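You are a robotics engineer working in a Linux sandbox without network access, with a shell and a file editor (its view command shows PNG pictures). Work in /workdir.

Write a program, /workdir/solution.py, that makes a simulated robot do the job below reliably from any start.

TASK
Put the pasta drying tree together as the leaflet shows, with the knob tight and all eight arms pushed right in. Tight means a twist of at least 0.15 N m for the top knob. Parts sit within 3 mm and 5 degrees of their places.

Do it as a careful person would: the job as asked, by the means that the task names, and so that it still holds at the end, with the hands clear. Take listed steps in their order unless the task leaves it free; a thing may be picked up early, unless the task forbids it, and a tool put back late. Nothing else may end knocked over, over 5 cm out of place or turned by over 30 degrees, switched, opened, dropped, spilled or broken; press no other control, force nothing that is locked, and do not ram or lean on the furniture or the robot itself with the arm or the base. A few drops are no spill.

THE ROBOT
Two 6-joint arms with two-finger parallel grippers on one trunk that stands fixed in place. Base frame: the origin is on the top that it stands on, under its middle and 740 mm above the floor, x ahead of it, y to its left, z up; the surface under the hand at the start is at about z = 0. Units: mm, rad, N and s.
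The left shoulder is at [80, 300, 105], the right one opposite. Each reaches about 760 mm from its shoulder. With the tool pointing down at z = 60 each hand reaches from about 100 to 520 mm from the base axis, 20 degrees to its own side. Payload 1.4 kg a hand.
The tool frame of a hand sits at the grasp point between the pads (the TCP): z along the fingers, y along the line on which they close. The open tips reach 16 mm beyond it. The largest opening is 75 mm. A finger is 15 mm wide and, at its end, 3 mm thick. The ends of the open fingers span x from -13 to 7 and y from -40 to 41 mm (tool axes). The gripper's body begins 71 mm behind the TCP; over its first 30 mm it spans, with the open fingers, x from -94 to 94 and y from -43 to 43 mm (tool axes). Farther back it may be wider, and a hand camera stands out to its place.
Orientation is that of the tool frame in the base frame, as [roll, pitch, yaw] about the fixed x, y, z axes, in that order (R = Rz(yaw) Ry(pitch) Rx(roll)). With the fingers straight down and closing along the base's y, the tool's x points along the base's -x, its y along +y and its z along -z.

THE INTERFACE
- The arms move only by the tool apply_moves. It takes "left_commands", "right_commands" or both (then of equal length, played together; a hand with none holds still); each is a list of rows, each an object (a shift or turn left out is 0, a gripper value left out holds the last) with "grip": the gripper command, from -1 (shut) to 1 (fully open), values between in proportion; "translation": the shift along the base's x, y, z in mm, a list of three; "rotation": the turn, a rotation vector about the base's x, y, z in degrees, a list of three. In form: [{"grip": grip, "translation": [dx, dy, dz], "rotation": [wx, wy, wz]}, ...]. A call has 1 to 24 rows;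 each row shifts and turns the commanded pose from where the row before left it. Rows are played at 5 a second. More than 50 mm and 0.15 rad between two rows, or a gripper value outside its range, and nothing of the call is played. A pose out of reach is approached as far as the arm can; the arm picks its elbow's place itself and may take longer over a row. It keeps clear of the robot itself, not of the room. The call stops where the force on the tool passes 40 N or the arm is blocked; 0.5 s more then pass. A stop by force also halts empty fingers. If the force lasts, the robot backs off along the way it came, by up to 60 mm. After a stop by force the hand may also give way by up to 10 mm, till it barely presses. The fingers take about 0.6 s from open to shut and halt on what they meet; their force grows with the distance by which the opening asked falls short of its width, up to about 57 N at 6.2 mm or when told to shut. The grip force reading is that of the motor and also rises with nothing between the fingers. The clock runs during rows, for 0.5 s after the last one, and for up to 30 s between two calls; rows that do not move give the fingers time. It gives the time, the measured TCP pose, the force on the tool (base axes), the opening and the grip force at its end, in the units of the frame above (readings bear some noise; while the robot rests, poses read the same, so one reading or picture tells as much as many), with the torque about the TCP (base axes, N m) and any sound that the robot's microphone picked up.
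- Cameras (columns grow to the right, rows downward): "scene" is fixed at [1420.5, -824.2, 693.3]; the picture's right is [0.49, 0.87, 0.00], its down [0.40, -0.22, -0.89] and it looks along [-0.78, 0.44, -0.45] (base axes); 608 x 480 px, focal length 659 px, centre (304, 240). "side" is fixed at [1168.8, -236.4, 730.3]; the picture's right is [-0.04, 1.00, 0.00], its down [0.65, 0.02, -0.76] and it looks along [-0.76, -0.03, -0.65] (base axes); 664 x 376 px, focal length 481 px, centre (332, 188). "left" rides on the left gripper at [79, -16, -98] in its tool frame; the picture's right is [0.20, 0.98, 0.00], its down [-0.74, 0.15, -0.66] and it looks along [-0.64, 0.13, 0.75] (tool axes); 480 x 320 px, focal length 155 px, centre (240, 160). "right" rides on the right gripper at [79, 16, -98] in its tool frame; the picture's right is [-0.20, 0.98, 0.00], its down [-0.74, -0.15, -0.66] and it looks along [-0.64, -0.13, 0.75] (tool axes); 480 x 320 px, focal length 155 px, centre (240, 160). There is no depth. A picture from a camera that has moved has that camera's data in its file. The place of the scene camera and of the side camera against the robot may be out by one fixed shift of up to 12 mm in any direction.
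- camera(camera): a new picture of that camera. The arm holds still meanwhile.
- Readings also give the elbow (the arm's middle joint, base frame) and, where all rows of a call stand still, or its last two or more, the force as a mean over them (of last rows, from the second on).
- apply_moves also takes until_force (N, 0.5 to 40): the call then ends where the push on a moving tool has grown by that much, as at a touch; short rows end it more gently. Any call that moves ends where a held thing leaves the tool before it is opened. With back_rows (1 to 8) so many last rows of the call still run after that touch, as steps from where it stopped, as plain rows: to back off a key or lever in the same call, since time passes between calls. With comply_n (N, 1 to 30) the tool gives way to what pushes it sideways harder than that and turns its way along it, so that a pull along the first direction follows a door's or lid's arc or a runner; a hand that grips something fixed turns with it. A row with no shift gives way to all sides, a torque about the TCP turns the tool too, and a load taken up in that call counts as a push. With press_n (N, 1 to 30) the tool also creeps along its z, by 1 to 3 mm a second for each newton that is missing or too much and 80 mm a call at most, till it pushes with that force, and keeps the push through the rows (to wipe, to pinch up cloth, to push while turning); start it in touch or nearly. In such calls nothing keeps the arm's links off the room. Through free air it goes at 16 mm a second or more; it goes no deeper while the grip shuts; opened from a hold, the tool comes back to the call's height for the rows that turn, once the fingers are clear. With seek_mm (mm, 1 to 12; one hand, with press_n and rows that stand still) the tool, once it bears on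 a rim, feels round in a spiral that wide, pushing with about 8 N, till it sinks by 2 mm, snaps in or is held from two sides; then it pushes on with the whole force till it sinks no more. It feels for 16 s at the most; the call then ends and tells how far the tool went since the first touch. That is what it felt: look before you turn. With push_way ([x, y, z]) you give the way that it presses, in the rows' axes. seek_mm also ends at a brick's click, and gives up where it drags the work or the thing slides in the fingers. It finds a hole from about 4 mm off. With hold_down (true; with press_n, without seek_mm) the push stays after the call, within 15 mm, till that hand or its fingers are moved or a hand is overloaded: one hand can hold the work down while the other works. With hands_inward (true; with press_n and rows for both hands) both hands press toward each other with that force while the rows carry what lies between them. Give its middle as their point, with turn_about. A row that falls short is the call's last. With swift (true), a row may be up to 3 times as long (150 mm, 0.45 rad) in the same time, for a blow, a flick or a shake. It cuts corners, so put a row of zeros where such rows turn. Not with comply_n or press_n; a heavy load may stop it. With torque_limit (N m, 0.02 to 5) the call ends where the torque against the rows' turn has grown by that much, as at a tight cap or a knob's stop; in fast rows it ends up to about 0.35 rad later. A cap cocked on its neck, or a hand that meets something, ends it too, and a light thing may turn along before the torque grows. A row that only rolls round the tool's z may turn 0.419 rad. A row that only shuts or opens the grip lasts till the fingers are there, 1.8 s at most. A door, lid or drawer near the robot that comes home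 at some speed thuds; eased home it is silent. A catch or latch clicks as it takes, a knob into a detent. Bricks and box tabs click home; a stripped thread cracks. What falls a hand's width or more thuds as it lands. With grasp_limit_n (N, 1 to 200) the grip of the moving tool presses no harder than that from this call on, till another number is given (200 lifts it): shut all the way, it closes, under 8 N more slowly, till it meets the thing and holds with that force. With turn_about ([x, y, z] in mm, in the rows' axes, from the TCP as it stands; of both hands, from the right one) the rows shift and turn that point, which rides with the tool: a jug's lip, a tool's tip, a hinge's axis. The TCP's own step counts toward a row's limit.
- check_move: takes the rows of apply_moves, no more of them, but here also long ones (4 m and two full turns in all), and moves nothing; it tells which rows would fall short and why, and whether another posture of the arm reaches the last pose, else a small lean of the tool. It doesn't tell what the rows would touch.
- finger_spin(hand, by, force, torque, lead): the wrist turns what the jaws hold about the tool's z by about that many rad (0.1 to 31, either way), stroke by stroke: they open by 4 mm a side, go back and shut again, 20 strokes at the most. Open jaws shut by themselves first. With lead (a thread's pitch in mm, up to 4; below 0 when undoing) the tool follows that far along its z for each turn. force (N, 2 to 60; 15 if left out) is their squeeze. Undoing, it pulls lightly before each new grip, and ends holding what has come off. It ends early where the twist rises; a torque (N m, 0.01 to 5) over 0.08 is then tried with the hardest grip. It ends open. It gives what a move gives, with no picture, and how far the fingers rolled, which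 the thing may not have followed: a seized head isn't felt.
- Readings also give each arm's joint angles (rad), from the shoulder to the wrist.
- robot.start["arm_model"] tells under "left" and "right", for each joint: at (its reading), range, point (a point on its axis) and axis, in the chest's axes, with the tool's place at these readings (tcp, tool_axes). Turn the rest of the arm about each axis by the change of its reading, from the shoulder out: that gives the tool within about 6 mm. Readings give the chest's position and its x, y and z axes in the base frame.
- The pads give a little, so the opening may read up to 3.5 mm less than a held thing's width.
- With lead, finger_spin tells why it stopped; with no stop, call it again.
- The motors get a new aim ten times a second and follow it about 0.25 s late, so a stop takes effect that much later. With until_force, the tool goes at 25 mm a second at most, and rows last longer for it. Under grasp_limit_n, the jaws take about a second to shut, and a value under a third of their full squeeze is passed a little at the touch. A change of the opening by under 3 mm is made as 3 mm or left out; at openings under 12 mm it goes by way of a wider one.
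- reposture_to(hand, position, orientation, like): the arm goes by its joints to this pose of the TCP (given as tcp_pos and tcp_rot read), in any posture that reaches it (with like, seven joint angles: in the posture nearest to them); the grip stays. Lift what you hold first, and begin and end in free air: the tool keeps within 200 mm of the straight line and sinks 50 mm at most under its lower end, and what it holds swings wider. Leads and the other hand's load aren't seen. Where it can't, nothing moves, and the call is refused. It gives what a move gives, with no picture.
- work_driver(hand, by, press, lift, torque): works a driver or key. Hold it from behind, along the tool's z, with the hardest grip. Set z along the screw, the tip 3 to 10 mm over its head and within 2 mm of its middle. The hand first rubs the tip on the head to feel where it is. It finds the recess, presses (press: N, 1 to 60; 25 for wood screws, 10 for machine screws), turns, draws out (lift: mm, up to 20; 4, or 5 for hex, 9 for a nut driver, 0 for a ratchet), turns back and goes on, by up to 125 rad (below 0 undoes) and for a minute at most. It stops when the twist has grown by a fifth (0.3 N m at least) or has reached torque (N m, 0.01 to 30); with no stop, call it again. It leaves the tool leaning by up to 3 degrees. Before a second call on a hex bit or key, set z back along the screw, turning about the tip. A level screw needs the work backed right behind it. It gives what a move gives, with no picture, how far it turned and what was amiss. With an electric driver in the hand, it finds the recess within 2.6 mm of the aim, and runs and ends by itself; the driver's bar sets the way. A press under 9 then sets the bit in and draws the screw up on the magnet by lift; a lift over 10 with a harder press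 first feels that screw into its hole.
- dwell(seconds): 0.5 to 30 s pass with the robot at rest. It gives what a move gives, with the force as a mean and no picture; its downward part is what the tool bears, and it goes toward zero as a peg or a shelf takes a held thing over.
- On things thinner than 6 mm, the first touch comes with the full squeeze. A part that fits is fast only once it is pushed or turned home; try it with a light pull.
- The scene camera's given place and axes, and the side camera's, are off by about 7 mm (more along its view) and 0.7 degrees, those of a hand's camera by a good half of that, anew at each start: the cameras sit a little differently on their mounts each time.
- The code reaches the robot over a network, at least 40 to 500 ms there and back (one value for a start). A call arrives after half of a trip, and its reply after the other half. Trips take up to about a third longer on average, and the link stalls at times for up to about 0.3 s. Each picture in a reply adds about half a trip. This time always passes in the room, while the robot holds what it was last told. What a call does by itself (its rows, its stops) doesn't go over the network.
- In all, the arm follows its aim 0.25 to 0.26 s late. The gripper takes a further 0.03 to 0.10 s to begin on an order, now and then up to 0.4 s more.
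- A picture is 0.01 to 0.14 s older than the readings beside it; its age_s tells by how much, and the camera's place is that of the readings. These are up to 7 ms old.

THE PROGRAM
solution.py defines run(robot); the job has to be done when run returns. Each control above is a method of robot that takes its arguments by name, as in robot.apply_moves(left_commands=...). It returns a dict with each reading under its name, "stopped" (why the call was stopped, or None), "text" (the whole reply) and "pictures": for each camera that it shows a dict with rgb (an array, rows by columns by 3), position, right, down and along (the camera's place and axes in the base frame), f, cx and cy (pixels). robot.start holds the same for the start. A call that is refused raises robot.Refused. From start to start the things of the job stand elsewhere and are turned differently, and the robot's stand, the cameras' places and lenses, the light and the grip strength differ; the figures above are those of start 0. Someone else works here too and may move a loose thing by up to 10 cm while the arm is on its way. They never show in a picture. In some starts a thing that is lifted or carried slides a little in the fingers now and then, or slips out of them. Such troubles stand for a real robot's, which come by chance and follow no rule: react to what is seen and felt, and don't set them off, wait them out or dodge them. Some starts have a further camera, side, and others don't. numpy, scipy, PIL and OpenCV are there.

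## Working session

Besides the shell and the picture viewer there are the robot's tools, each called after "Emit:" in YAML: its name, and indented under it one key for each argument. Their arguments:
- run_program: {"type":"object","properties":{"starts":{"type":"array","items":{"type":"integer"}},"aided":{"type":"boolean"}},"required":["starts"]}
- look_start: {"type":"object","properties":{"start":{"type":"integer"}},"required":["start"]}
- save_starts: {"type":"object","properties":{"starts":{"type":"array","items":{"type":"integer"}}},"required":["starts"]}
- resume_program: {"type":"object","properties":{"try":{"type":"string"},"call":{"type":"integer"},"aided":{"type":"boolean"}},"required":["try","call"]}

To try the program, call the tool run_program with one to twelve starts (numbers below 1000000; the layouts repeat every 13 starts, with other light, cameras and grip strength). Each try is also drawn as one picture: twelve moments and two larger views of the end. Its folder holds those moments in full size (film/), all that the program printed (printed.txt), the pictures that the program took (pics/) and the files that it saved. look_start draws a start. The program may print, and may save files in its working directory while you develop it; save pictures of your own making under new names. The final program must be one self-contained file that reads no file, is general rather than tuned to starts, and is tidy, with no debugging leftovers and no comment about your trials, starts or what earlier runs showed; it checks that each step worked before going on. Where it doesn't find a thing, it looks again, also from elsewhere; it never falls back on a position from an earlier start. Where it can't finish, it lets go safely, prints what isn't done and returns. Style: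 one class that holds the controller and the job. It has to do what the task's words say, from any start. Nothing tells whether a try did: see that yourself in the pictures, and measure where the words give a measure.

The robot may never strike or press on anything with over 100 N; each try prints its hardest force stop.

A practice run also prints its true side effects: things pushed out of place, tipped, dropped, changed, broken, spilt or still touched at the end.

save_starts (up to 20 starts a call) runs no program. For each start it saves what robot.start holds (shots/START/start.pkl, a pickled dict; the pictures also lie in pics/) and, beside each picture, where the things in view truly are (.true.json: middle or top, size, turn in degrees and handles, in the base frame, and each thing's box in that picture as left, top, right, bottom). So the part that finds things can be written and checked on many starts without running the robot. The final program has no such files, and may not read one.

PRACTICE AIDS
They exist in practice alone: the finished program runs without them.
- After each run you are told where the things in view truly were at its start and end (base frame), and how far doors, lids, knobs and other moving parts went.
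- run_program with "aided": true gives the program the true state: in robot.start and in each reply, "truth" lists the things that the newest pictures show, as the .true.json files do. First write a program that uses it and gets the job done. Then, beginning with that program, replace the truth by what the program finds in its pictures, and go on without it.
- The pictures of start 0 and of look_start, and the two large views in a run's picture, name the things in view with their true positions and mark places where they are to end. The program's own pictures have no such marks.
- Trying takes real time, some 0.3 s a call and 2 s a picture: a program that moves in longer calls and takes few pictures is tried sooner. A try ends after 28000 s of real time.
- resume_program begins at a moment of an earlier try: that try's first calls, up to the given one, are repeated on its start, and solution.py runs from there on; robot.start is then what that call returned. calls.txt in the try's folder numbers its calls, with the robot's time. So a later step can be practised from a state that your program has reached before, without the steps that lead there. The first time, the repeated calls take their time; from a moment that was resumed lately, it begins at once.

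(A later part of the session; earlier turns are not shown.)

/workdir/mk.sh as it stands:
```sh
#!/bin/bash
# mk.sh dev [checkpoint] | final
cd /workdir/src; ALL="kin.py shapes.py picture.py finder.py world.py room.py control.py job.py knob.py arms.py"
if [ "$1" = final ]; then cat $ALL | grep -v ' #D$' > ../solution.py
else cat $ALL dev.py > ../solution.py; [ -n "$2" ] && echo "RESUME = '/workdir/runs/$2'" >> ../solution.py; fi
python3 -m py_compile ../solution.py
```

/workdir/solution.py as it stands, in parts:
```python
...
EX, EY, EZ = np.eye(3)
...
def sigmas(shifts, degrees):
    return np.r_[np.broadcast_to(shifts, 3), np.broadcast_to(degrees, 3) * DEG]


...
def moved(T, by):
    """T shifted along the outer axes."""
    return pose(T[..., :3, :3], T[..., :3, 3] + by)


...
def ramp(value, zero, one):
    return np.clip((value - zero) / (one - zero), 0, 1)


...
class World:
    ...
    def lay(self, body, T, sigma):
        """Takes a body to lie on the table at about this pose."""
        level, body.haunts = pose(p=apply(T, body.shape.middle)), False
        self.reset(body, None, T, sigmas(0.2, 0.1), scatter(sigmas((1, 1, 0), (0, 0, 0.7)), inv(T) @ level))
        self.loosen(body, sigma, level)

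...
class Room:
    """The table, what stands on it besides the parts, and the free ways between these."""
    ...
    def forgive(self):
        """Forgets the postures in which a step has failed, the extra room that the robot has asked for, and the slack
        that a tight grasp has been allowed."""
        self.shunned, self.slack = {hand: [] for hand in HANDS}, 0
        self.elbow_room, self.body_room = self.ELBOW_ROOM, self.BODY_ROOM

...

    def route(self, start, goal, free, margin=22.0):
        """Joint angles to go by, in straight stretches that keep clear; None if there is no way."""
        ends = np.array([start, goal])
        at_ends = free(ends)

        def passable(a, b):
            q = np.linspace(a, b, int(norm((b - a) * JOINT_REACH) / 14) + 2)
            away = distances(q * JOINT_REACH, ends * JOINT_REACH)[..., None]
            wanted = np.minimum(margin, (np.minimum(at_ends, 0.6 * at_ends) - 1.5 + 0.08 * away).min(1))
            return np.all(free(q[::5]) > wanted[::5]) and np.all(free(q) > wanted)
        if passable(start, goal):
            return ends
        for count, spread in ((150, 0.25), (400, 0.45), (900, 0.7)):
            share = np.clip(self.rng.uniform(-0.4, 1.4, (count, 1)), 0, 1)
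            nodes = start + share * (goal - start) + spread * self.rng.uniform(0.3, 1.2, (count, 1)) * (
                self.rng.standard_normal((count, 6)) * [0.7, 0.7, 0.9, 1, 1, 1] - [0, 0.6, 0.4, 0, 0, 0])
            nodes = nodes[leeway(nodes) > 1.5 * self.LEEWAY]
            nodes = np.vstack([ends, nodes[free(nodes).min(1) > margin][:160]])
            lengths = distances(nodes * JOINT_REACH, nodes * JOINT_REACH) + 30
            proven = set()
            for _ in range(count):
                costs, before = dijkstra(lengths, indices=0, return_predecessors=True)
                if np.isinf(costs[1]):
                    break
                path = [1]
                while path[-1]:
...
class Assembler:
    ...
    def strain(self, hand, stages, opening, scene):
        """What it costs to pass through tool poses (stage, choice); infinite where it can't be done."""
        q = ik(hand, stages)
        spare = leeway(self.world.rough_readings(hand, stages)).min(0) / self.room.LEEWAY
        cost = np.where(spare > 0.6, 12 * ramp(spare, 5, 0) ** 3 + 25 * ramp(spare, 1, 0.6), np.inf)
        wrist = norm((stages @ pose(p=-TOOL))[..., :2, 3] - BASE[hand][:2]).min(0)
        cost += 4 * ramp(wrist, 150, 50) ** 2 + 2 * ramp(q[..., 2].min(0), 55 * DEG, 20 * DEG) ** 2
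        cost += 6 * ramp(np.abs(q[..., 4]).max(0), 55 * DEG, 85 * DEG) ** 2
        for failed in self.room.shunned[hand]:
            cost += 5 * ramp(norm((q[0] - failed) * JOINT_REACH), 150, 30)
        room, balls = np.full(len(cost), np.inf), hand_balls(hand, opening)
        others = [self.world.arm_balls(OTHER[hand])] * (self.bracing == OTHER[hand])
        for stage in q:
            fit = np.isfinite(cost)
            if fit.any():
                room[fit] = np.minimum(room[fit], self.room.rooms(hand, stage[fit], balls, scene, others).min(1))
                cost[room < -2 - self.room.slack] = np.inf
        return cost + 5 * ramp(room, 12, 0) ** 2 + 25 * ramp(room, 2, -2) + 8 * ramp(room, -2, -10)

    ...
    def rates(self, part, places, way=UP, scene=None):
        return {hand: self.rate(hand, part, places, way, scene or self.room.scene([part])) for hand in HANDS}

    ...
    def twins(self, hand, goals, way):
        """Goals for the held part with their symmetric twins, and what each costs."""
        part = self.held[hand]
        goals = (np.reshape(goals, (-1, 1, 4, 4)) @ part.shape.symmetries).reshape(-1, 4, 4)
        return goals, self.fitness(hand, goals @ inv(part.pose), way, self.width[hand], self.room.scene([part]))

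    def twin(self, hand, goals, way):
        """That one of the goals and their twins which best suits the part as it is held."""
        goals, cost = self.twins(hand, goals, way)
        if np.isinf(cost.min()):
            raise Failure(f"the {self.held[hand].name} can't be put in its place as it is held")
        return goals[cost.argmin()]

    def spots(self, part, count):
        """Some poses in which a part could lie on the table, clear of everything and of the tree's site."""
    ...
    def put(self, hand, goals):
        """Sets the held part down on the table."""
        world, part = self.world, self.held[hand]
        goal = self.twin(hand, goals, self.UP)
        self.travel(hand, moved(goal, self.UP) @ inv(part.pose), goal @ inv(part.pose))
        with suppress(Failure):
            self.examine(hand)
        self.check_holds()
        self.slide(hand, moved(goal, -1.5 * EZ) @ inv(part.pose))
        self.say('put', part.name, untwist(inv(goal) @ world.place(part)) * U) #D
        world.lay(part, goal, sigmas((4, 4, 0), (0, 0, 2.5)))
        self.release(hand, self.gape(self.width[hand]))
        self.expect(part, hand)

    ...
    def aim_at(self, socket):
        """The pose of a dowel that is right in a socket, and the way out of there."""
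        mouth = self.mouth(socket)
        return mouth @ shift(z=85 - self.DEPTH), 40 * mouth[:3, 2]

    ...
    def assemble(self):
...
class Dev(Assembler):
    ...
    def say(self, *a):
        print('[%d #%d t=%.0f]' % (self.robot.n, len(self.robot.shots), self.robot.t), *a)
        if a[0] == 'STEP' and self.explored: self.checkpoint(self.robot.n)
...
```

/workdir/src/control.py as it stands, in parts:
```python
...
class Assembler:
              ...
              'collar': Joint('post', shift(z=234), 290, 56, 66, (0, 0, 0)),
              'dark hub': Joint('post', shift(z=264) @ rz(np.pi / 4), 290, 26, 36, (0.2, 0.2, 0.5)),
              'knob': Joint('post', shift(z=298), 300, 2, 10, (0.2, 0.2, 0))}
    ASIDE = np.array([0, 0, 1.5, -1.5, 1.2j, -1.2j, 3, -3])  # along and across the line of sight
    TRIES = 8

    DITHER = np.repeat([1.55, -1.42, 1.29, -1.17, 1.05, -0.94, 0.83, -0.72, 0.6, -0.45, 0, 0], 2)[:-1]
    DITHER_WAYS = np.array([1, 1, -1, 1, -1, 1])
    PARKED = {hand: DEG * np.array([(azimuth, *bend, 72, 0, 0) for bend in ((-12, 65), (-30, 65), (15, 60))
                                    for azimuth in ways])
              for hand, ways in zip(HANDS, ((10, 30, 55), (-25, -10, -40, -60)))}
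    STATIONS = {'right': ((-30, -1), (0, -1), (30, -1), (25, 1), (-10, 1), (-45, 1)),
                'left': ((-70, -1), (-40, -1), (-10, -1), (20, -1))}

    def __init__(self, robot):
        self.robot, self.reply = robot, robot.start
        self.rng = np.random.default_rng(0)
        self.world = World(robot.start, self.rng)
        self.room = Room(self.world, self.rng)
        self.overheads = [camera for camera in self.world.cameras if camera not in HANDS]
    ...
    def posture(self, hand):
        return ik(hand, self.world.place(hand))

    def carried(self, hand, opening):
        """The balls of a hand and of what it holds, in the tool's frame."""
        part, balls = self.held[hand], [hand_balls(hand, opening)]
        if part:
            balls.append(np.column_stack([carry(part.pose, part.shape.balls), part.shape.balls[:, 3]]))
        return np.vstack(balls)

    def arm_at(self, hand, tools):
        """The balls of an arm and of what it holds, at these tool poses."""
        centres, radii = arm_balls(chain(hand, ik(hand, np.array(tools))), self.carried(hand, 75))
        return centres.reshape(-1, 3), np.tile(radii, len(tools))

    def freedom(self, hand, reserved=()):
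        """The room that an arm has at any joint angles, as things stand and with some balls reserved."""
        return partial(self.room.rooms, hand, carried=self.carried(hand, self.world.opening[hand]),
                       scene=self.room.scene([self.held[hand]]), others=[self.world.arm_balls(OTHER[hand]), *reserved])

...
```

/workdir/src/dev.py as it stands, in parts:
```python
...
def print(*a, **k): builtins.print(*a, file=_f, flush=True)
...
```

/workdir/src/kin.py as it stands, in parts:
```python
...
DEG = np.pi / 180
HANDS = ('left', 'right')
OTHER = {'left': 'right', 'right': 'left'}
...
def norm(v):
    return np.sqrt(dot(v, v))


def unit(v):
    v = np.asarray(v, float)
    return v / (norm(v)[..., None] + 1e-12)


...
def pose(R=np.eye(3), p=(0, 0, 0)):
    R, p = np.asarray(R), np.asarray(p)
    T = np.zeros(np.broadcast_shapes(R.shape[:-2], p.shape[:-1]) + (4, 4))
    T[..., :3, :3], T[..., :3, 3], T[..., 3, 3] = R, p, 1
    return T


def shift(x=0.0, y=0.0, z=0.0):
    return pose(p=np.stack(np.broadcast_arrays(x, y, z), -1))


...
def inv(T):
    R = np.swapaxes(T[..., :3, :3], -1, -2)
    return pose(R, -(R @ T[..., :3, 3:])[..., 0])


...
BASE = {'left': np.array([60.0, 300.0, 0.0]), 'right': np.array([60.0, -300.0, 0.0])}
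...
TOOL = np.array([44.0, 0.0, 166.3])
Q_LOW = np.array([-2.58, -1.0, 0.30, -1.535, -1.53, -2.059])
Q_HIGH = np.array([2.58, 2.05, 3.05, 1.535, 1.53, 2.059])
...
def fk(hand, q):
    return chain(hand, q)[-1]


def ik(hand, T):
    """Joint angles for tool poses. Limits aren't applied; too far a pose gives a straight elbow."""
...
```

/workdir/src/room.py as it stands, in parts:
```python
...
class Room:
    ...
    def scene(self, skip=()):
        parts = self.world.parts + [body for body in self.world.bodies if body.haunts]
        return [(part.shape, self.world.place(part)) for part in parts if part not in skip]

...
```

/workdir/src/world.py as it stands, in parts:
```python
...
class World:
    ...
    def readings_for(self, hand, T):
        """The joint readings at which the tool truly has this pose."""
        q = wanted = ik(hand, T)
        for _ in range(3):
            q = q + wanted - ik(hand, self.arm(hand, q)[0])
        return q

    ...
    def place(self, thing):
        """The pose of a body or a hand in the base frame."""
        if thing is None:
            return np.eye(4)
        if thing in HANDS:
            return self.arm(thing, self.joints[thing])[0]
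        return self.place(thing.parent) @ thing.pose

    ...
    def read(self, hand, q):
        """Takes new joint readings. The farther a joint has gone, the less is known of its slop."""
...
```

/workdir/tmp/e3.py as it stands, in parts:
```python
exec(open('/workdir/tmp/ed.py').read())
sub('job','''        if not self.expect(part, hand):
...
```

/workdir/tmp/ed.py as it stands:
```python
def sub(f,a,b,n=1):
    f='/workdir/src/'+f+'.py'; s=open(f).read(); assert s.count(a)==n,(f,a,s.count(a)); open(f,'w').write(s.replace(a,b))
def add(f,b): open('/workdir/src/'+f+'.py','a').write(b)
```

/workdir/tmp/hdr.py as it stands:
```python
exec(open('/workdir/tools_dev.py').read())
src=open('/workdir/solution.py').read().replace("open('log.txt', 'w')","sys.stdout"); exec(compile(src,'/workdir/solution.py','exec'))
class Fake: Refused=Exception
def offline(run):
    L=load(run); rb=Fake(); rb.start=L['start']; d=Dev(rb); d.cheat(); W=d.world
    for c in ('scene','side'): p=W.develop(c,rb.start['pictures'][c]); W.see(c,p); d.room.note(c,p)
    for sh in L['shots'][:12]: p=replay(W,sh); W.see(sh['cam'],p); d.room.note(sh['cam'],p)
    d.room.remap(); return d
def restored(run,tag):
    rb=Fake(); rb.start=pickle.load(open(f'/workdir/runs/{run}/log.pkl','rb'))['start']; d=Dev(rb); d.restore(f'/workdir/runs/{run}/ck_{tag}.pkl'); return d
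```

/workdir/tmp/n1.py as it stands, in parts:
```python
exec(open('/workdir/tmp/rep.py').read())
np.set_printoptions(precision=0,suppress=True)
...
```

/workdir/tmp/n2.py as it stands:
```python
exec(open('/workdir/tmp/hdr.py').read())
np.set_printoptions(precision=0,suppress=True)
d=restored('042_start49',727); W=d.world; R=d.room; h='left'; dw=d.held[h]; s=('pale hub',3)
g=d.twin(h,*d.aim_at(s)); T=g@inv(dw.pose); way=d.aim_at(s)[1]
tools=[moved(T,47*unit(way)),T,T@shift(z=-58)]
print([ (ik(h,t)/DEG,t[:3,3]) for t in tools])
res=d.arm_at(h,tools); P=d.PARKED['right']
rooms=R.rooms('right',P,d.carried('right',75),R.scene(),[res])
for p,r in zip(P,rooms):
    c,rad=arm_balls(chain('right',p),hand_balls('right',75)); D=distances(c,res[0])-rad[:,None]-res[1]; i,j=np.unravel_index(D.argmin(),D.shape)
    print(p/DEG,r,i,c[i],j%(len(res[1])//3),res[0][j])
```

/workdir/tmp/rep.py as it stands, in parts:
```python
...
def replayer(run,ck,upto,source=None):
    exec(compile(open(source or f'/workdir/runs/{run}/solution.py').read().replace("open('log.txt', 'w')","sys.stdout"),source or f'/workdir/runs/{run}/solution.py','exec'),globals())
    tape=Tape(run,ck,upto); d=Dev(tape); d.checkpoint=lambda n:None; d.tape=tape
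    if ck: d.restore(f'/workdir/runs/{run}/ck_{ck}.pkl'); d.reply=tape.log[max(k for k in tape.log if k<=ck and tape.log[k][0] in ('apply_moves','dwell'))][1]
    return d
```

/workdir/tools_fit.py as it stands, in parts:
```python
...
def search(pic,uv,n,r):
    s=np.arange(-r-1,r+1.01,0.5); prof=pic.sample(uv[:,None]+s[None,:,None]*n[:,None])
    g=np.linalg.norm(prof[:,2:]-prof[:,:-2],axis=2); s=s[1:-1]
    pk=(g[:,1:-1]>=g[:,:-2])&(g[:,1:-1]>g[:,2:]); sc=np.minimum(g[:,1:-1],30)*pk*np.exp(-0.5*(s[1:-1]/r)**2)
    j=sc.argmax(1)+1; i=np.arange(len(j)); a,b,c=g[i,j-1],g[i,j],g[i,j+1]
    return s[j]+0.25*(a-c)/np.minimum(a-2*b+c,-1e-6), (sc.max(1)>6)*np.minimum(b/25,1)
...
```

```bash
cd /workdir && ./py tmp/n2.py 2>&1 | tail -15; sed -n 1,279p src/kin.py | grep -n -A28 "def arm_balls"; cat src/dev.py
```

```text
[(array([-84.,  58.,  16.,  62., -47.,  48.]), array([ 259., -238.,  229.])), (array([-82.,  35.,  58.,  41., -45.,  50.]), array([ 274., -193.,  229.])), (array([-87.,  30.,  58.,  50., -49.,  44.]), array([ 229., -170.,  258.]))]
[-25. -12.  65.  72.   0.   0.] [ 45.  45.  45. -25.] 70 [  31. -253.  411.] 97 [  85. -199.  391.]
[-10. -12.  65.  72.   0.   0.] [ 45.  45.  45. -11.] 70 [  20. -262.  411.] 97 [  85. -199.  391.]
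[-40. -12.  65.  72.   0.   0.] [ 45.  45.  45. -38.] 70 [  44. -247.  411.] 97 [  85. -199.  391.]
[-60. -12.  65.  72.   0.   0.] [ 45.  39.  45. -49.] 70 [  63. -245.  411.] 97 [  85. -199.  391.]
[-25. -30.  65.  72.   0.   0.] [45. 10. 45. -4.] 63 [ 131. -313.  406.] 97 [ 117. -264.  364.]
[-10. -30.  65.  72.   0.   0.] [ 45.  -2.  45. -16.] 63 [ 132. -294.  406.] 97 [ 117. -264.  364.]
[-40. -30.  65.  72.   0.   0.] [45. 15. 45.  7.] 70 [ -26. -189.  376.] 96 [  83. -171.  366.]
[-60. -30.  65.  72.   0.   0.] [ 45.  30.  45. -37.] 70 [  17. -166.  376.] 96 [  83. -171.  366.]
[-25.  15.  60.  72.   0.   0.] [ 45.  17.  45. -25.] 70 [ 160. -313.  409.] 97 [ 117. -264.  364.]
[-10.  15.  60.  72.   0.   0.] [ 45.  35.  45. -41.] 68 [ 147. -315.  360.] 97 [ 117. -264.  364.]
[-40.  15.  60.  72.   0.   0.] [  4.   2.  45. -10.] 70 [ 153. -339.  409.] 97 [ 117. -264.  364.]
[-60.  15.  60.  72.   0.   0.] [-21.  -8.  45.  10.] 70 [ 134. -368.  409.] 97 [ 117. -264.  364.]
249:def arm_balls(frames, carried):
250-    """The centres and radii of an arm's balls, beginning with those that the tool carries."""
251-    groups = [(frames[6], carried)] + [(frames[i], balls) for i, balls in LINK_BALLS.items()]
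252-    return np.concatenate([carry(*group) for group in groups], -2), np.concatenate([b[:, 3] for _, b in groups])
253-
254-
255-def to_segment(points, a, b):
256-    """Distance from points (stack, n, 3) to segments (stack, 3)."""
257-    run, offset = (b - a)[..., None, :], points - a[..., None, :]
258-    along, length = (offset @ np.swapaxes(run, -1, -2))[..., 0], dot(run, run)
259-    share = np.clip(along / length, 0, 1)
260-    return np.sqrt(np.abs(dot(offset, offset) - share * (2 * along - share * length)))
261-
262-
263-def distances(a, b):
264-    """Distances between two sets of points."""
265-    return np.sqrt(np.abs(dot(a, a)[..., None] + dot(b, b) - 2 * a @ b.T))
266-
267-
268-def box_corners(boxes):
269-    return (boxes[:, None, 0] + boxes[:, None, 1] * np.transpose(grid(*[(-1, 1)] * 3))).reshape(-1, 3)
270-
271-
272-def to_boxes(points, boxes):
273-    """Signed distance from points to the nearest of some boxes in their own axes."""
274-    nearest = np.inf
275-    for middle, half in boxes:
276-        x, y, z = (np.abs(points[..., i] - middle[i]) - half[i] for i in range(3))
277-        outside = np.sqrt(np.maximum(x, 0) ** 2 + np.maximum(y, 0) ** 2 + np.maximum(z, 0) ** 2)


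import builtins, pickle, time, os, sys, traceback, copy
_f = open('log.txt', 'w')
np.set_printoptions(precision=2, suppress=True, linewidth=200, legacy='1.25')
def print(*a, **k): builtins.print(*a, file=_f, flush=True)
U = np.array([1, 1, 1, 57.3, 57.3, 57.3])
NAMES={'lower cross foot':'lower foot','upper cross foot':'upper foot','pasta tree post':'post','pale hub':'pale hub','dark hub':'dark hub','spacer collar':'collar','top knob':'knob','drying arm':'dowel'}

class Spy:
    """logs all calls"""
    def __init__(self, robot):
        self.robot = robot; self.start = robot.start; self.log = []; self.shots = []; self.plays = []; self.n = 0; self.truth = robot.start.get('truth'); self.owner = None; self.Refused = robot.Refused; self.t = 0; self.wall = 0
    def __getattr__(self, name):
        if name.startswith('__'): raise AttributeError(name)
        def f(**kw):
            t0 = time.time(); r = getattr(self.robot, name)(**kw); self.n += 1; self.wall += time.time() - t0
            if r.get('truth'): self.truth = r['truth']
            self.t = r.get('time', self.t)
            self.log.append((self.n, name, {k: v for k, v in r.items() if k not in ('pictures', 'text')}))
            extra = [l for l in r['text'].split('\n') if l and not l.startswith(('left_', 'right_', 'time', 'chest', 'taken', 'every row')) and 'joints allow' not in l]
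            if r.get('stopped') or (extra and name != 'camera'): print('  |', self.n, name, r.get('stopped'), extra)
            if name == 'camera':
                w = self.owner.world; p = r['pictures'][kw['camera']]
                self.shots.append(dict(p, rgb=cv2.imencode('.jpg', np.asarray(p['rgb'])[..., ::-1], [1, 93])[1], cam=kw['camera'], n=self.n, joints=dict(w.joints), opening=dict(w.opening), truth=r.get('truth')))
            return r
        return f

class DevPickler(pickle.Pickler):
    def persistent_id(self, o):
        if isinstance(o, type) and globals().get(o.__name__) is o and o.__name__ in ('Shape', 'Body', 'World', 'Room', 'Picture', 'Spy', 'Dev'): return o.__name__
    def reducer_override(self, o):
        if type(o).__name__ in ('Shape', 'Body', 'World', 'Room', 'Picture'): return object.__new__, (type(o),), o.__dict__
        return NotImplemented
class DevUnpickler(pickle.Unpickler):
    def persistent_load(self, n): return globals()[n]

class Dev(Assembler):
    def __init__(self, robot):
        spy = Spy(robot); super().__init__(spy); spy.owner = self; self.t0 = time.time(); self.c0 = time.process_time()
    def say(self, *a):
        print('[%d #%d t=%.0f]' % (self.robot.n, len(self.robot.shots), self.robot.t), *a)
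        if a[0] == 'STEP' and self.explored: self.checkpoint(self.robot.n)
    def noted(self, c, s):
        W = self.world; shot = self.robot.shots[-1]
        shot['camera'] = W.place(W.cameras[c]); shot['parts'] = [(p.name, W.place(p), p in s, W.fits.get(p)) for p in W.parts]
        for e in W.events: self.say('   event', c, *e)
        return s
    def look(self, *cameras):
        return set().union(*[self.noted(c, Assembler.look(self, c)) for c in cameras])
    def chart(self, c, p):
        return self.noted(c, super().chart(c, p))
    def checkpoint(self, tag):
        state = {k: v for k, v in self.__dict__.items() if k not in ('robot', 'reply', 't0', 'c0')}
        R = self.room; keep = R.views, R.space; R.dev = None; R.views, R.space = [(*v[:4], cv2.imencode('.png', v[4])[1]) for v in R.views], None
        G = {p.shape: p.shape.grasps for p in self.world.bodies if p.shape}
        for s in G: s.grasps = None
        with open(f'ck_{tag}.pkl', 'wb') as f: DevPickler(f).dump((state, self.robot.n))
        R.views, R.space = keep
        for s in G: s.grasps = G[s]
    def restore(self, path):
        fresh = self.world; state, n = DevUnpickler(open(path, 'rb')).load(); self.__dict__.update(state); self.robot.n = n
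        for a, b in zip(self.world.bodies, fresh.bodies): a.shape = b.shape; a.__dict__.setdefault('strayed', not a.found and a.play.any())
        self.room.__dict__.setdefault('top', None); self.room.__dict__.setdefault('slack', 0); [a.__dict__.setdefault('haunts', False) for a in self.world.bodies]; self.room.set_heights(self.room.heights); self.room.views = [(*v[:4], cv2.imdecode(v[4], 0)) for v in self.room.views]
    def save(self):
        self.say('END wall %.0f robot %.0f cpu %.0f' % (time.time() - self.t0, self.robot.wall, time.process_time() - self.c0))
        pickle.dump({'log': self.robot.log, 'shots': self.robot.shots, 'start': self.robot.start}, open('log.pkl', 'wb'))
    def true(self, name):
        return [(t['centre'], t['yaw'], t.get('tilt')) for t in self.robot.truth or () if NAMES.get(t['name']) == name]
    def truth_in(self, hub, socket):
        h = [t for t in self.robot.truth or () if NAMES.get(t['name']) == hub.name]
        if not h: return ''
        c = np.array(h[0]['centre']); e = (self.world.place(hub) @ socket @ shift(z=70))[:3, 3]
        t = min((t for t in self.robot.truth if t['name'] == 'drying arm'), key=lambda t: norm(np.array(t['centre']) - e), default=None)
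        return t and 'TRUE %.1f tilt %s' % (114 - norm(np.array(t['centre']) - c), t['tilt'])

RESUME = None
def run(robot):
    d = Dev(robot)
    try:
        if RESUME: d.restore(RESUME)
        d.assemble()
    except Exception:
        print(traceback.format_exc())
    finally:
        d.save()
```

```bash
cd /workdir && cat > tmp/o1.py <<'E'
exec(open('/workdir/tmp/hdr.py').read())
import glob,re
np.set_printoptions(precision=0,suppress=True)
out=[]
for f in sorted(glob.glob('runs/03[89]_*/log.txt')+glob.glob('runs/04*/log.txt')):
    for l in open(f):
        m=re.search(r'(PLANT|TAKE) (left|right) .*\[([^\[\]]*)\]\s*$',l)
        if m:
            q=np.array(m.group(3).split(),float)*DEG
            if len(q)!=6: continue
            h=m.group(2); T=fk(h,q); w=(T@pose(p=-TOOL))[:3,3]; w2=(T@shift(z=-58)@pose(p=-TOOL))[:3,3]
            out.append((min(norm(w[:2]-BASE[OTHER[h]][:2]),norm(w2[:2]-BASE[OTHER[h]][:2])),f.split('/')[1],m.group(1),h,w,q/DEG))
out.sort(key=lambda o:o[0])
print(len(out))
for o in out[:30]: print('%.0f'%o[0],*o[1:])
for q in ([-84,58,16,62,-47,48],[-82,35,58,41,-45,50],[-87,30,58,50,-49,44]):
    w=(fk('left',np.array(q)*DEG)@pose(p=-TOOL))[:3,3]; print(w,norm(w[:2]-BASE['right'][:2]))
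E
./py tmp/o1.py
```

```text
1017
96 038_start16 PLANT left [ 156. -237.  263.] [-80.  52.  47.  15. -54.  75.]
109 038_start16 PLANT left [ 154. -226.  222.] [-80.  48.  70. -29. -53.  91.]
115 039_start29 PLANT left [ 168. -227.  225.] [-78.  48.  68. -26. -51.  90.]
120 039_start27 TAKE right [  7. 193. 165.] [ 96.  45.  73.  25. -37. -39.]
122 042_start42 PLANT left [ 169. -218.  222.] [-78.  47.  72. -29. -52.  91.]
122 042_start53 PLANT left [ 110. -189.  272.] [-84.  38.  64.  28. -67.  56.]
124 038_start22 PLANT left [  67. -176.  327.] [-89.  32.  65.  20. -54.  68.]
125 042_start53 PLANT left [ 125. -158.  236.] [-82.  68.  14. 127. -67. -11.]
138 038_start14 PLANT left [ 169. -201.  261.] [-78.  41.  67.   3. -49.  79.]
138 041_start46 PLANT left [ 169. -195.  266.] [-78.  39.  67.   9. -53.  72.]
141 042_start90 TAKE right [-23. 186. 197.] [100.  48.  60.  52. -10. -72.]
143 042_start77 TAKE right [-20. 181. 196.] [ 99.  48.  59.  57. -10. -97.]
143 038_start20 PLANT left [ 183. -191.  265.] [-76.  39.  67.  10. -56.  71.]
144 038_start23 PLANT left [ 121. -170.  312.] [-83.  34.  62.  34. -40.  55.]
144 038_start21 PLANT left [ 104. -163.  310.] [-85.  30.  69.  27. -31.  69.]
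145 040_start1 TAKE right [ 36. 157. 192.] [  93.   42.   71.   57.  -24. -107.]
148 041_start50 PLANT left [ 119. -165.  315.] [-83.  34.  61.  40. -44.  50.]
148 039_start36 TAKE right [126. 168. 198.] [82. 44. 65. 58.  8. 34.]
148 038_start24 PLANT left [ 123. -166.  311.] [-82.  34.  61.  38. -45.  51.]
150 039_start28 PLANT left [ 126. -165.  316.] [-82.  33.  63.  34. -41.  52.]
152 038_start19 PLANT left [ 117. -159.  315.] [-83.  30.  67.  31. -39.  55.]
153 039_start32 PLANT left [ 126. -162.  314.] [-82.  32.  65.  32. -40.  54.]
153 042_start53 TAKE right [ 21. 152. 197.] [ 95.  39.  74.  53. -18. -98.]
157 038_start18 TAKE left [ 185. -206.  166.] [-76.  50.  67.  16. -19. -17.]
157 042_start90 PLANT left [ 179. -185.  265.] [-76.  37.  72.   1. -46.  76.]
158 042_start77 PLANT left [ 183. -187.  268.] [-76.  38.  70.   4. -46.  75.]
158 042_start56 TAKE right [212. 196. 165.] [73. 53. 59. 36. 41. 46.]
162 042_start39 TAKE right [  5. 148. 195.] [97. 38. 77. 47. 18. 43.]
162 041_start43 TAKE right [215. 195. 165.] [73. 52. 60. 34. 40. 45.]
163 038_start17 PLANT left [  83. -139.  367.] [-87.  27.  60.  42. -36.  64.]
[ 114. -211.  317.] 103.59490202346916
[ 126. -168.  317.] 147.59423490144033
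[  83. -144.  347.] 158.0560106036113
```

```bash
cd /workdir && cat > tmp/e1.py <<'E'
exec(open('/workdir/tmp/ed.py').read())
sub('job','''        wrist = norm((stages @ pose(p=-TOOL))[..., :2, 3] - BASE[hand][:2]).min(0)
        cost += 4 * ramp(wrist, 150, 50) ** 2 + 2 * ramp(q[..., 2].min(0), 55 * DEG, 20 * DEG) ** 2
        cost += 6 * ramp(np.abs(q[..., 4]).max(0), 55 * DEG, 85 * DEG) ** 2
''','''        wrists = (stages @ pose(p=-TOOL))[..., :2, 3]
        own, other = (norm(wrists - BASE[side][:2]).min(0) for side in (hand, OTHER[hand]))
        cost += 4 * ramp(own, 150, 50) ** 2 + 14 * ramp(other, 150, 80) ** 2
        cost += 2 * ramp(q[..., 2].min(0), 55 * DEG, 20 * DEG) ** 2
        cost += 6 * ramp(np.abs(q[..., 4]).max(0), 55 * DEG, 85 * DEG) ** 2
''')
sub('job','''        """Sets the held part down on the table."""
        world, part = self.world, self.held[hand]
        goal = self.twin(hand, goals, self.UP)
''','''        """Sets the held part down on the table, or just above it if the fingertips reach below the part."""
        world, part = self.world, self.held[hand]
        short = next((up for up in (0, 3, 6) if self.twins(hand, moved(goals, up * EZ), self.UP)[1].min() < np.inf), 9)
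        goal = self.twin(hand, moved(goals, short * EZ), self.UP)
''')
sub('job','''        world.lay(part, goal, sigmas((4, 4, 0), (0, 0, 2.5)))
''','''        world.lay(part, moved(goal, -short * EZ), sigmas((4, 4, 0), (0, 0, 2.5)))
''')
sub('room','''    def route(self, start, goal, free, margin=22.0):
        """Joint angles to go by, in straight stretches that keep clear; None if there is no way."""
        ends = np.array([start, goal])
''','''    def route(self, start, goal, free):
        """Joint angles to go by, in straight stretches that keep clear; None if there is no way. If need be, they pass
        closer to the robot itself."""
        ends, margin = np.array([start, goal]), np.full(4, 22.0)
''')
sub('room','''        for count, spread in ((150, 0.25), (400, 0.45), (900, 0.7)):
''','''        for count, spread, margin[2:] in ((150, 0.25, 22), (400, 0.45, 22), (900, 0.7, 22), (600, 0.4, 10)):
''')
sub('room','''nodes[free(nodes).min(1) > margin][:160]])''','''nodes[np.all(free(nodes) > margin, 1)][:160]])''')
E
./py tmp/e1.py && ./mk.sh dev && cat > tmp/n3.py <<'E'
exec(open('/workdir/tmp/rep.py').read())
np.set_printoptions(precision=0,suppress=True)
S='/workdir/solution.py'
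for ck,upto in ((637,651),(712,745)):
    d=replayer('042_start49',ck,upto); W=d.world; R=d.room; say=d.say; d.say=lambda *a: a[0] in('FAILURE','PAIR') and say(*a)
    orr=Room.route; cases=[]
    def route(self,start,goal,free,margin=22.):
        p=orr(self,start,goal,free,margin)
        if p is None: print('  NO',free.args[0],start/DEG,goal/DEG,free(np.array([start,goal])).tolist(),'other',W.joints[OTHER[free.args[0]]]/DEG); cases.append((start,goal,free))
        return p
    Room.route=route
    try: d.assemble()
    except Stop as e: print(e)
    Room.route=orr
    G={}; exec(compile(open(S).read().replace("open('log.txt', 'w')","sys.stdout"),S,'exec'),G)
    for s,g,free in cases[:2]:
        t=time.time(); print('retries',[G['Room'].route(R,s,g,free) is not None for _ in range(6)],time.time()-t)
E
./py tmp/n3.py 2>&1 | tail -30
cat > tmp/n4.py <<'E'
exec(open('/workdir/tmp/hdr.py').read())
np.set_printoptions(precision=1,suppress=True)
d=restored('042_start49',727); W=d.world; R=d.room; h='left'; dw=d.held[h]; R.forgive()
sp=d.spots(dw,400)
for up in (0,3,6,9): print(up,np.sort(d.twins(h,moved(sp,up*EZ),d.UP)[1])[[0,5,20]])
for s,x in d.arms.items():
    if not x and s[0]=='pale hub': print(s,d.twins(h,*d.aim_at(s))[1].min(),{k:v[0].min() for k,v in d.rates(dw,*d.aim_at(s)).items()})
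E
./py tmp/n4.py
```

```text
[637 #0 t=0] PAIR ('pale hub', 3) 5 9.1 [28.  9.  9. 11.  7.  8.]
  NO left [-59.52 -12.21 127.76  61.99   9.82  73.01] [-84.3   51.52  30.43  52.22 -46.13  50.34] [[33.14797667050257, 45.0, 45.0, 45.0], [28.565961282954262, 45.0, 45.0, -4.707011621100037]] other [-10.98 -12.49  67.22  72.02  -2.4    1.4 ]
[651 #3 t=1544] FAILURE there is no free way for the left arm
(652, 'dwell', 'dwell')
retries [False, True, True, False, False, True] 11.354877948760986
[712 #0 t=0] PAIR ('pale hub', 3) 7 8.0 [ 9. 18. 27.  7.  8.]
  NO left [-67.05 -28.15 137.04  66.71   8.86  64.8 ] [-84.19  59.29  13.76  63.46 -46.92  47.62] [[33.36301348880105, 45.0, 40.13120799029451, 45.0], [27.590764995995443, 45.0, 45.0, -1.708308093583156]] other [-10.82 -13.23  67.11  71.96  -1.56   1.64]
[727 #3 t=1712] FAILURE there is no free way for the left arm
  NO left [ 10.38 -11.94  64.57  72.03   0.07   0.02] [-84.01  51.35  29.65  54.02 -45.75  49.04] [[45.0, 45.0, 45.0, 45.0], [25.31720499677617, 45.0, 45.0, 2.2626964489487165]] other [-10.53 -13.48  67.69  72.2   -1.89   1.43]
[737 #7 t=1732] FAILURE there is no free way for the left arm
  NO left [ 10.15 -11.98  65.51  71.97  -0.09  -0.23] [-83.98  50.95  30.46  53.46 -45.63  49.21] [[45.0, 45.0, 45.0, 45.0], [25.068166056510258, 45.0, 45.0, -2.1521169144152026]] other [-11.25 -12.34  67.19  72.31  -2.05   1.43]
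[745 #11 t=1745] FAILURE there is no free way for the left arm
(746, 'dwell', 'dwell')
retries [False, False, False, False, False, False] 11.465579748153687
retries [False, False, False, False, False, True] 13.062544584274292
0 [inf inf inf]
3 [29. inf inf]
6 [9.4 inf inf]
9 [ 2.1 24.6  inf]
('pale hub', 3) 11.679767153991067 {'left': 4.234384418231211, 'right': inf}
```

```bash
cd /workdir && cat > tmp/n5.py <<'E'
exec(open('/workdir/tmp/hdr.py').read())
np.set_printoptions(precision=0,suppress=True)
d=restored('042_start49',727); W=d.world; R=d.room; h='left'; dw=d.held[h]; s=('pale hub',3); R.forgive()
g=d.twin(h,*d.aim_at(s)); T=g@inv(dw.pose); way=d.aim_at(s)[1]
tools=[moved(T,47*unit(way)),T]
res=d.arm_at(h,tools)
rng=np.random.default_rng(0)
P=rng.uniform([-65,-35,30,0,-40,-90],[40,50,130,85,40,90],(3000,6))*DEG
rooms=R.rooms('right',P,d.carried('right',75),R.scene(),[res])
sc=rooms.min(1)
for i in np.argsort(-sc)[:15]: print(P[i]/DEG,rooms[i],fk('right',P[i])[:3,3])
print(Q_LOW/DEG,Q_HIGH/DEG, W.place(W.part['post'])[:3,3],R.wall)
P=DEG*np.array([(a,b,c,72,0,0) for a in (-10,-25,-40,-60) for b,c in ((25,50),(30,40),(35,35),(40,30),(20,40),(30,55))])
for p,r in zip(P,R.rooms('right',P,d.carried('right',75),R.scene(),[res])): print(p/DEG,r,fk('right',p)[:3,3])
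E
./py tmp/n5.py
```

```text
[-30. -26.  52.  15.  28. -34.] [45. 26. 45. 30.] [ 112. -446.  724.]
[-29. -25.  48.  78.  -3.  50.] [45. 26. 45. 28.] [ 234. -347.  523.]
[-31. -25.  46.  25. -14. -15.] [45. 29. 45. 25.] [ 194. -347.  732.]
[-34. -27.  70.  38.  16.  56.] [45. 25. 45. 25.] [ 276. -458.  576.]
[-34. -27.  67.  75. -38.  67.] [45. 25. 45. 25.] [ 274. -284.  478.]
[ 29. -17.  43.  31. -28.  29.] [45. 25. 45. 24.] [ 188. -120.  683.]
[ 15. -17.  40.  46.  -8. -41.] [45. 25. 45. 24.] [ 277. -247.  660.]
[  6. -18.  48.  30.   4.  63.] [45. 24. 45. 25.] [ 285. -246.  702.]
[  1. -18.  45.  48.  37.  68.] [45. 25. 45. 23.] [ 284. -364.  645.]
[ -6. -20.  30.  42. -11.   4.] [45. 23. 45. 25.] [ 193. -281.  716.]
[  5. -18.  50.  78.  11. -53.] [45. 23. 45. 26.] [ 286. -348.  493.]
[-26. -23.  45.  82. -34. -68.] [45. 28. 45. 23.] [ 245. -324.  525.]
[-35. -27.  66.  59.  26.  51.] [45. 23. 45. 25.] [ 231. -470.  509.]
[-25. -25.  63.  59.  32. -28.] [45. 23. 45. 30.] [ 206. -484.  508.]
[-38. -26.  47.  32.  12.  34.] [45. 26. 45. 22.] [ 169. -400.  708.]
[-148.  -57.   17.  -88.  -88. -118.] [148. 117. 175.  88.  88. 118.] [ 311. -106.    3.] (array([1., 1., 0.]), -388.5327863909876)
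[-10.  25.  50.  72.   0.   0.] [ 45.  31.  45. -38.] [ 500. -378.  240.]
[-10.  30.  40.  72.   0.   0.] [ 45.  31.  45. -37.] [ 528. -382.  257.]
[-10.  35.  35.  72.   0.   0.] [ 45.  30.  45. -35.] [ 547. -386.  245.]
[-10.  40.  30.  72.   0.   0.] [ 45.  28.  45. -29.] [ 565. -389.  231.]
[-10.  20.  40.  72.   0.   0.] [ 45.  33.  45. -36.] [ 495. -377.  334.]
[-10.  30.  55.  72.   0.   0.] [ 45.  31.  45. -37.] [ 497. -377.  176.]
[-25.  25.  50.  72.   0.   0.] [ 45.   5.  45. -15.] [ 465. -489.  240.]
[-25.  30.  40.  72.   0.   0.] [ 45.  -0.  45. -14.] [ 490. -501.  257.]
[-25.  35.  35.  72.   0.   0.] [ 45.  -1.  45. -10.] [ 508. -509.  245.]
[-25.  40.  30.  72.   0.   0.] [45. -1. 45. -5.] [ 525. -517.  231.]
[-25.  20.  40.  72.   0.   0.] [ 45.  11.  45. -22.] [ 460. -487.  334.]
[-25.  30.  55.  72.   0.   0.] [ 45.  -0.  45. -14.] [ 463. -488.  176.]
[-40.  25.  50.  72.   0.   0.] [  2. -19.  45.   5.] [ 402. -587.  240.]
[-40.  30.  40.  72.   0.   0.] [ 14. -29.  45.   9.] [ 424. -605.  257.]
[-40.  35.  35.  72.   0.   0.] [ 13. -36.  45.  13.] [ 439. -618.  245.]
[-40.  40.  30.  72.   0.   0.] [  8. -35.  45.  19.] [ 453. -630.  231.]
[-40.  20.  40.  72.   0.   0.] [ 44. -10.  45.  -6.] [ 398. -584.  334.]
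[-40.  30.  55.  72.   0.   0.] [-19. -29.  45.   9.] [ 400. -586.  176.]
[-60.  25.  50.  72.   0.   0.] [-33. -42.  45.  30.] [ 283. -687.  240.]
[-60.  30.  40.  72.   0.   0.] [-33. -57.  45.  35.] [ 297. -711.  257.]
[-60.  35.  35.  72.   0.   0.] [-33. -63.  45.  38.] [ 307. -728.  245.]
[-60.  40.  30.  72.   0.   0.] [-33. -63.  45.  43.] [ 316. -744.  231.]
[-60.  20.  40.  72.   0.   0.] [ 16. -25.  45.  16.] [ 281. -682.  334.]
[-60.  30.  55.  72.   0.   0.] [-38. -57.  45.  35.] [ 282. -685.  176.]
```

```bash
cd /workdir && cat > tmp/e2.py <<'E'
exec(open('/workdir/tmp/ed.py').read())
sub('control','''    PARKED = {hand: DEG * np.array([(azimuth, *bend, 72, 0, 0) for bend in ((-12, 65), (-30, 65), (15, 60))
                                    for azimuth in ways])
              for hand, ways in zip(HANDS, ((10, 30, 55), (-25, -10, -40, -60)))}
''','''    PARKED = {hand: DEG * np.array([(azimuth, *bend, 72, 0, 0) for bend in
                                    ((-12, 65), (-30, 65), (15, 60), (-18, 48), (-26, 48)) for azimuth in ways])
              for hand, ways in zip(HANDS, ((10, 30, 55, -5), (-25, -10, -40, -60, 5, -32)))}
''')
sub('job','''        short = next((up for up in (0, 3, 6) if self.twins(hand, moved(goals, up * EZ), self.UP)[1].min() < np.inf), 9)
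''','''        short = min(range(0, 21, 4), key=lambda up: 3 * up + self.twins(hand, moved(goals, up * EZ), self.UP)[1].min())
''')
E
./py tmp/e2.py && ./mk.sh dev && cat > tmp/n4.py <<'E'
exec(open('/workdir/tmp/hdr.py').read())
np.set_printoptions(precision=1,suppress=True)
d=restored('042_start49',727); W=d.world; R=d.room; h='left'; dw=d.held[h]; R.forgive()
sp=d.spots(dw,400); t=time.time()
for up in range(0,21,4): print(up,np.sort(d.twins(h,moved(sp,up*EZ),d.UP)[1])[[0,5,20]])
print(time.time()-t)
s=('pale hub',3)
g=d.twin(h,*d.aim_at(s)); T=g@inv(dw.pose); way=d.aim_at(s)[1]
tools=[moved(T,47*unit(way)),T]
res=d.arm_at(h,tools); P=d.PARKED['right']
rooms=np.minimum(R.rooms('right',P,d.carried('right',75),R.scene(),[res]),(30,30,30,45)); sc=3*rooms[:,:3].min(1)+rooms[:,3]
for i in np.argsort(-sc)[:5]: print(P[i]/DEG,rooms[i])
p=P[sc.argmax()]; print(R.route(d.posture('right'),p,d.freedom('right')) is not None)
W.joints['right']=W.readings_for('right',fk('right',p)); print([R.route(d.posture(h),ik(h,tools[0]),d.freedom(h)) is not None for _ in range(5)])
E
./py tmp/n4.py
```

```text
0 [inf inf inf]
4 [22.8  inf  inf]
8 [ 2.7 30.8  inf]
12 [0.8 8.1 inf]
16 [ 0.  6. inf]
20 [0.  5.1 inf]
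0.5540413856506348
[-32. -26.  48.  72.   0.   0.] [30.  28.4 30.  27.2]
[-10. -18.  48.  72.   0.   0.] [30.  29.2 30.  18.9]
[-40. -26.  48.  72.   0.   0.] [30.  28.2 30.  17.5]
[-25. -18.  48.  72.   0.   0.] [30.  30.  30.  11.7]
[-32. -18.  48.  72.   0.   0.] [30.  30.  30.   7.9]
True
[True, True, True, True, True]
```

```bash
cd /workdir && cat tmp/sh.py; grep -n "#14[0-5] \|#19[2-7] \|#20[5-9] " runs/042_start53/log.txt | cut -c1-220; RAW=1 ./py tmp/sh.py 042_start53 141 142 193 194 206 207
```

```text
# sh.py RUN shot... : montage with model overlay (red = seen, blue = not)
exec(open('/workdir/tools_dev.py').read())
d=pickle.load(open(f'/workdir/runs/{sys.argv[1]}/log.pkl','rb'))
W=World(d['start'],np.random.default_rng(0)); SH={b.name:b.shape for b in W.bodies if b.shape}
import os; K=float(os.environ.get('K',1.3)); ims=[]
for i in map(int,sys.argv[2:]):
    s=d['shots'][i-1]; im=cv2.resize(cv2.imdecode(s['rgb'],1),None,fx=K,fy=K,interpolation=cv2.INTER_CUBIC)
    txt=[]
    for name,T,seen,fit in s.get('parts',()):
        sh=SH[name]
        if not len(sh.edges) or os.environ.get('RAW'): continue
        X=inv(s['camera'])@T; eye=inv(X)[:3,3]; P=sh.contours(eye)[0]; P=P[~sh.hides(eye,P)][::2]; c=apply(X,P); c=c[c[:,2]>20]
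        for u in (np.array([s['cx'],s['cy']])+s['f']*c[:,:2]/c[:,2:])*K:
            if abs(u).max()<3000: cv2.circle(im,tuple(int(x) for x in u),0,(0,0,255) if seen else (255,0,0),-1)
        if fit and name!='dowel': txt.append('%s%s'%(name,fit))
    print(i,s['cam'],'call',s['n'],*txt)
    cv2.putText(im,'%d %s'%(i,s['cam']),(4,16),0,.55,(0,255,255),2); ims.append(im)
h=max(i.shape[0] for i in ims); w=max(i.shape[1] for i in ims); ims=[np.pad(i,((0,h-i.shape[0]),(0,w-i.shape[1]),(0,0))) for i in ims]
n=min(len(ims),int(os.environ.get('C',2))); ims+=[0*ims[0]]*(-len(ims)%n)
cv2.imwrite('/workdir/tmp/m.png',np.vstack([np.hstack(ims[i:i+n]) for i in range(0,len(ims),n)]))
196:[592 #140 t=1249] at grasp [ 1.36 -1.42 -3.15  0.73  0.01  0.25]
197:[596 #141 t=1258] lifted 11.2 [ 0.96 -0.    0.71  0.04 -1.55 -0.09] [0.3  0.92 0.63 0.98 0.29 0.53]
198:[601 #144 t=1265] FAILURE the dowel doesn't show in the fingers
199:[601 #144 t=1265] STEP push in arm 1 2
242:[703 #192 t=1476] lifted 11.2 [ 0.52 -0.02 -0.08  0.02 -1.03 -0.04] [0.27 0.89 0.53 0.95 0.27 0.53]
243:[712 #196 t=1497] PLANT left ('pale hub', 0) ['left'] [-34.74  74.71 -34.06] [-81.96  67.62  13.76 126.64 -66.88 -11.48]
244:[712 #196 t=1497] FAILURE the tree has moved
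245:[712 #196 t=1497] STEP push in arm 3 2
253:[738 #205 t=1544] lifted 10.9 [-1.08  0.06  1.03 -0.02 -3.6   0.19] [0.27 0.8  1.09 1.   0.27 0.52]
254:[744 #208 t=1557] PLANT left ('pale hub', 0) ['left'] [ -8.69  49.26 -35.18] [-84.11  38.18  63.99  28.09 -66.91  56.06]
255:[744 #208 t=1557] FAILURE the tree has moved
256:[744 #208 t=1557] STEP push in arm 3 3
257:[750 #209 t=1568]    event scene nudged dowel (0.05, 134) (0.95, 136) [-0.97 15.1   1.69  3.63 -0.24 -0.84]
141 left call 596
142 left call 598
193 left call 709
194 left call 710
206 left call 742
207 left call 743
```

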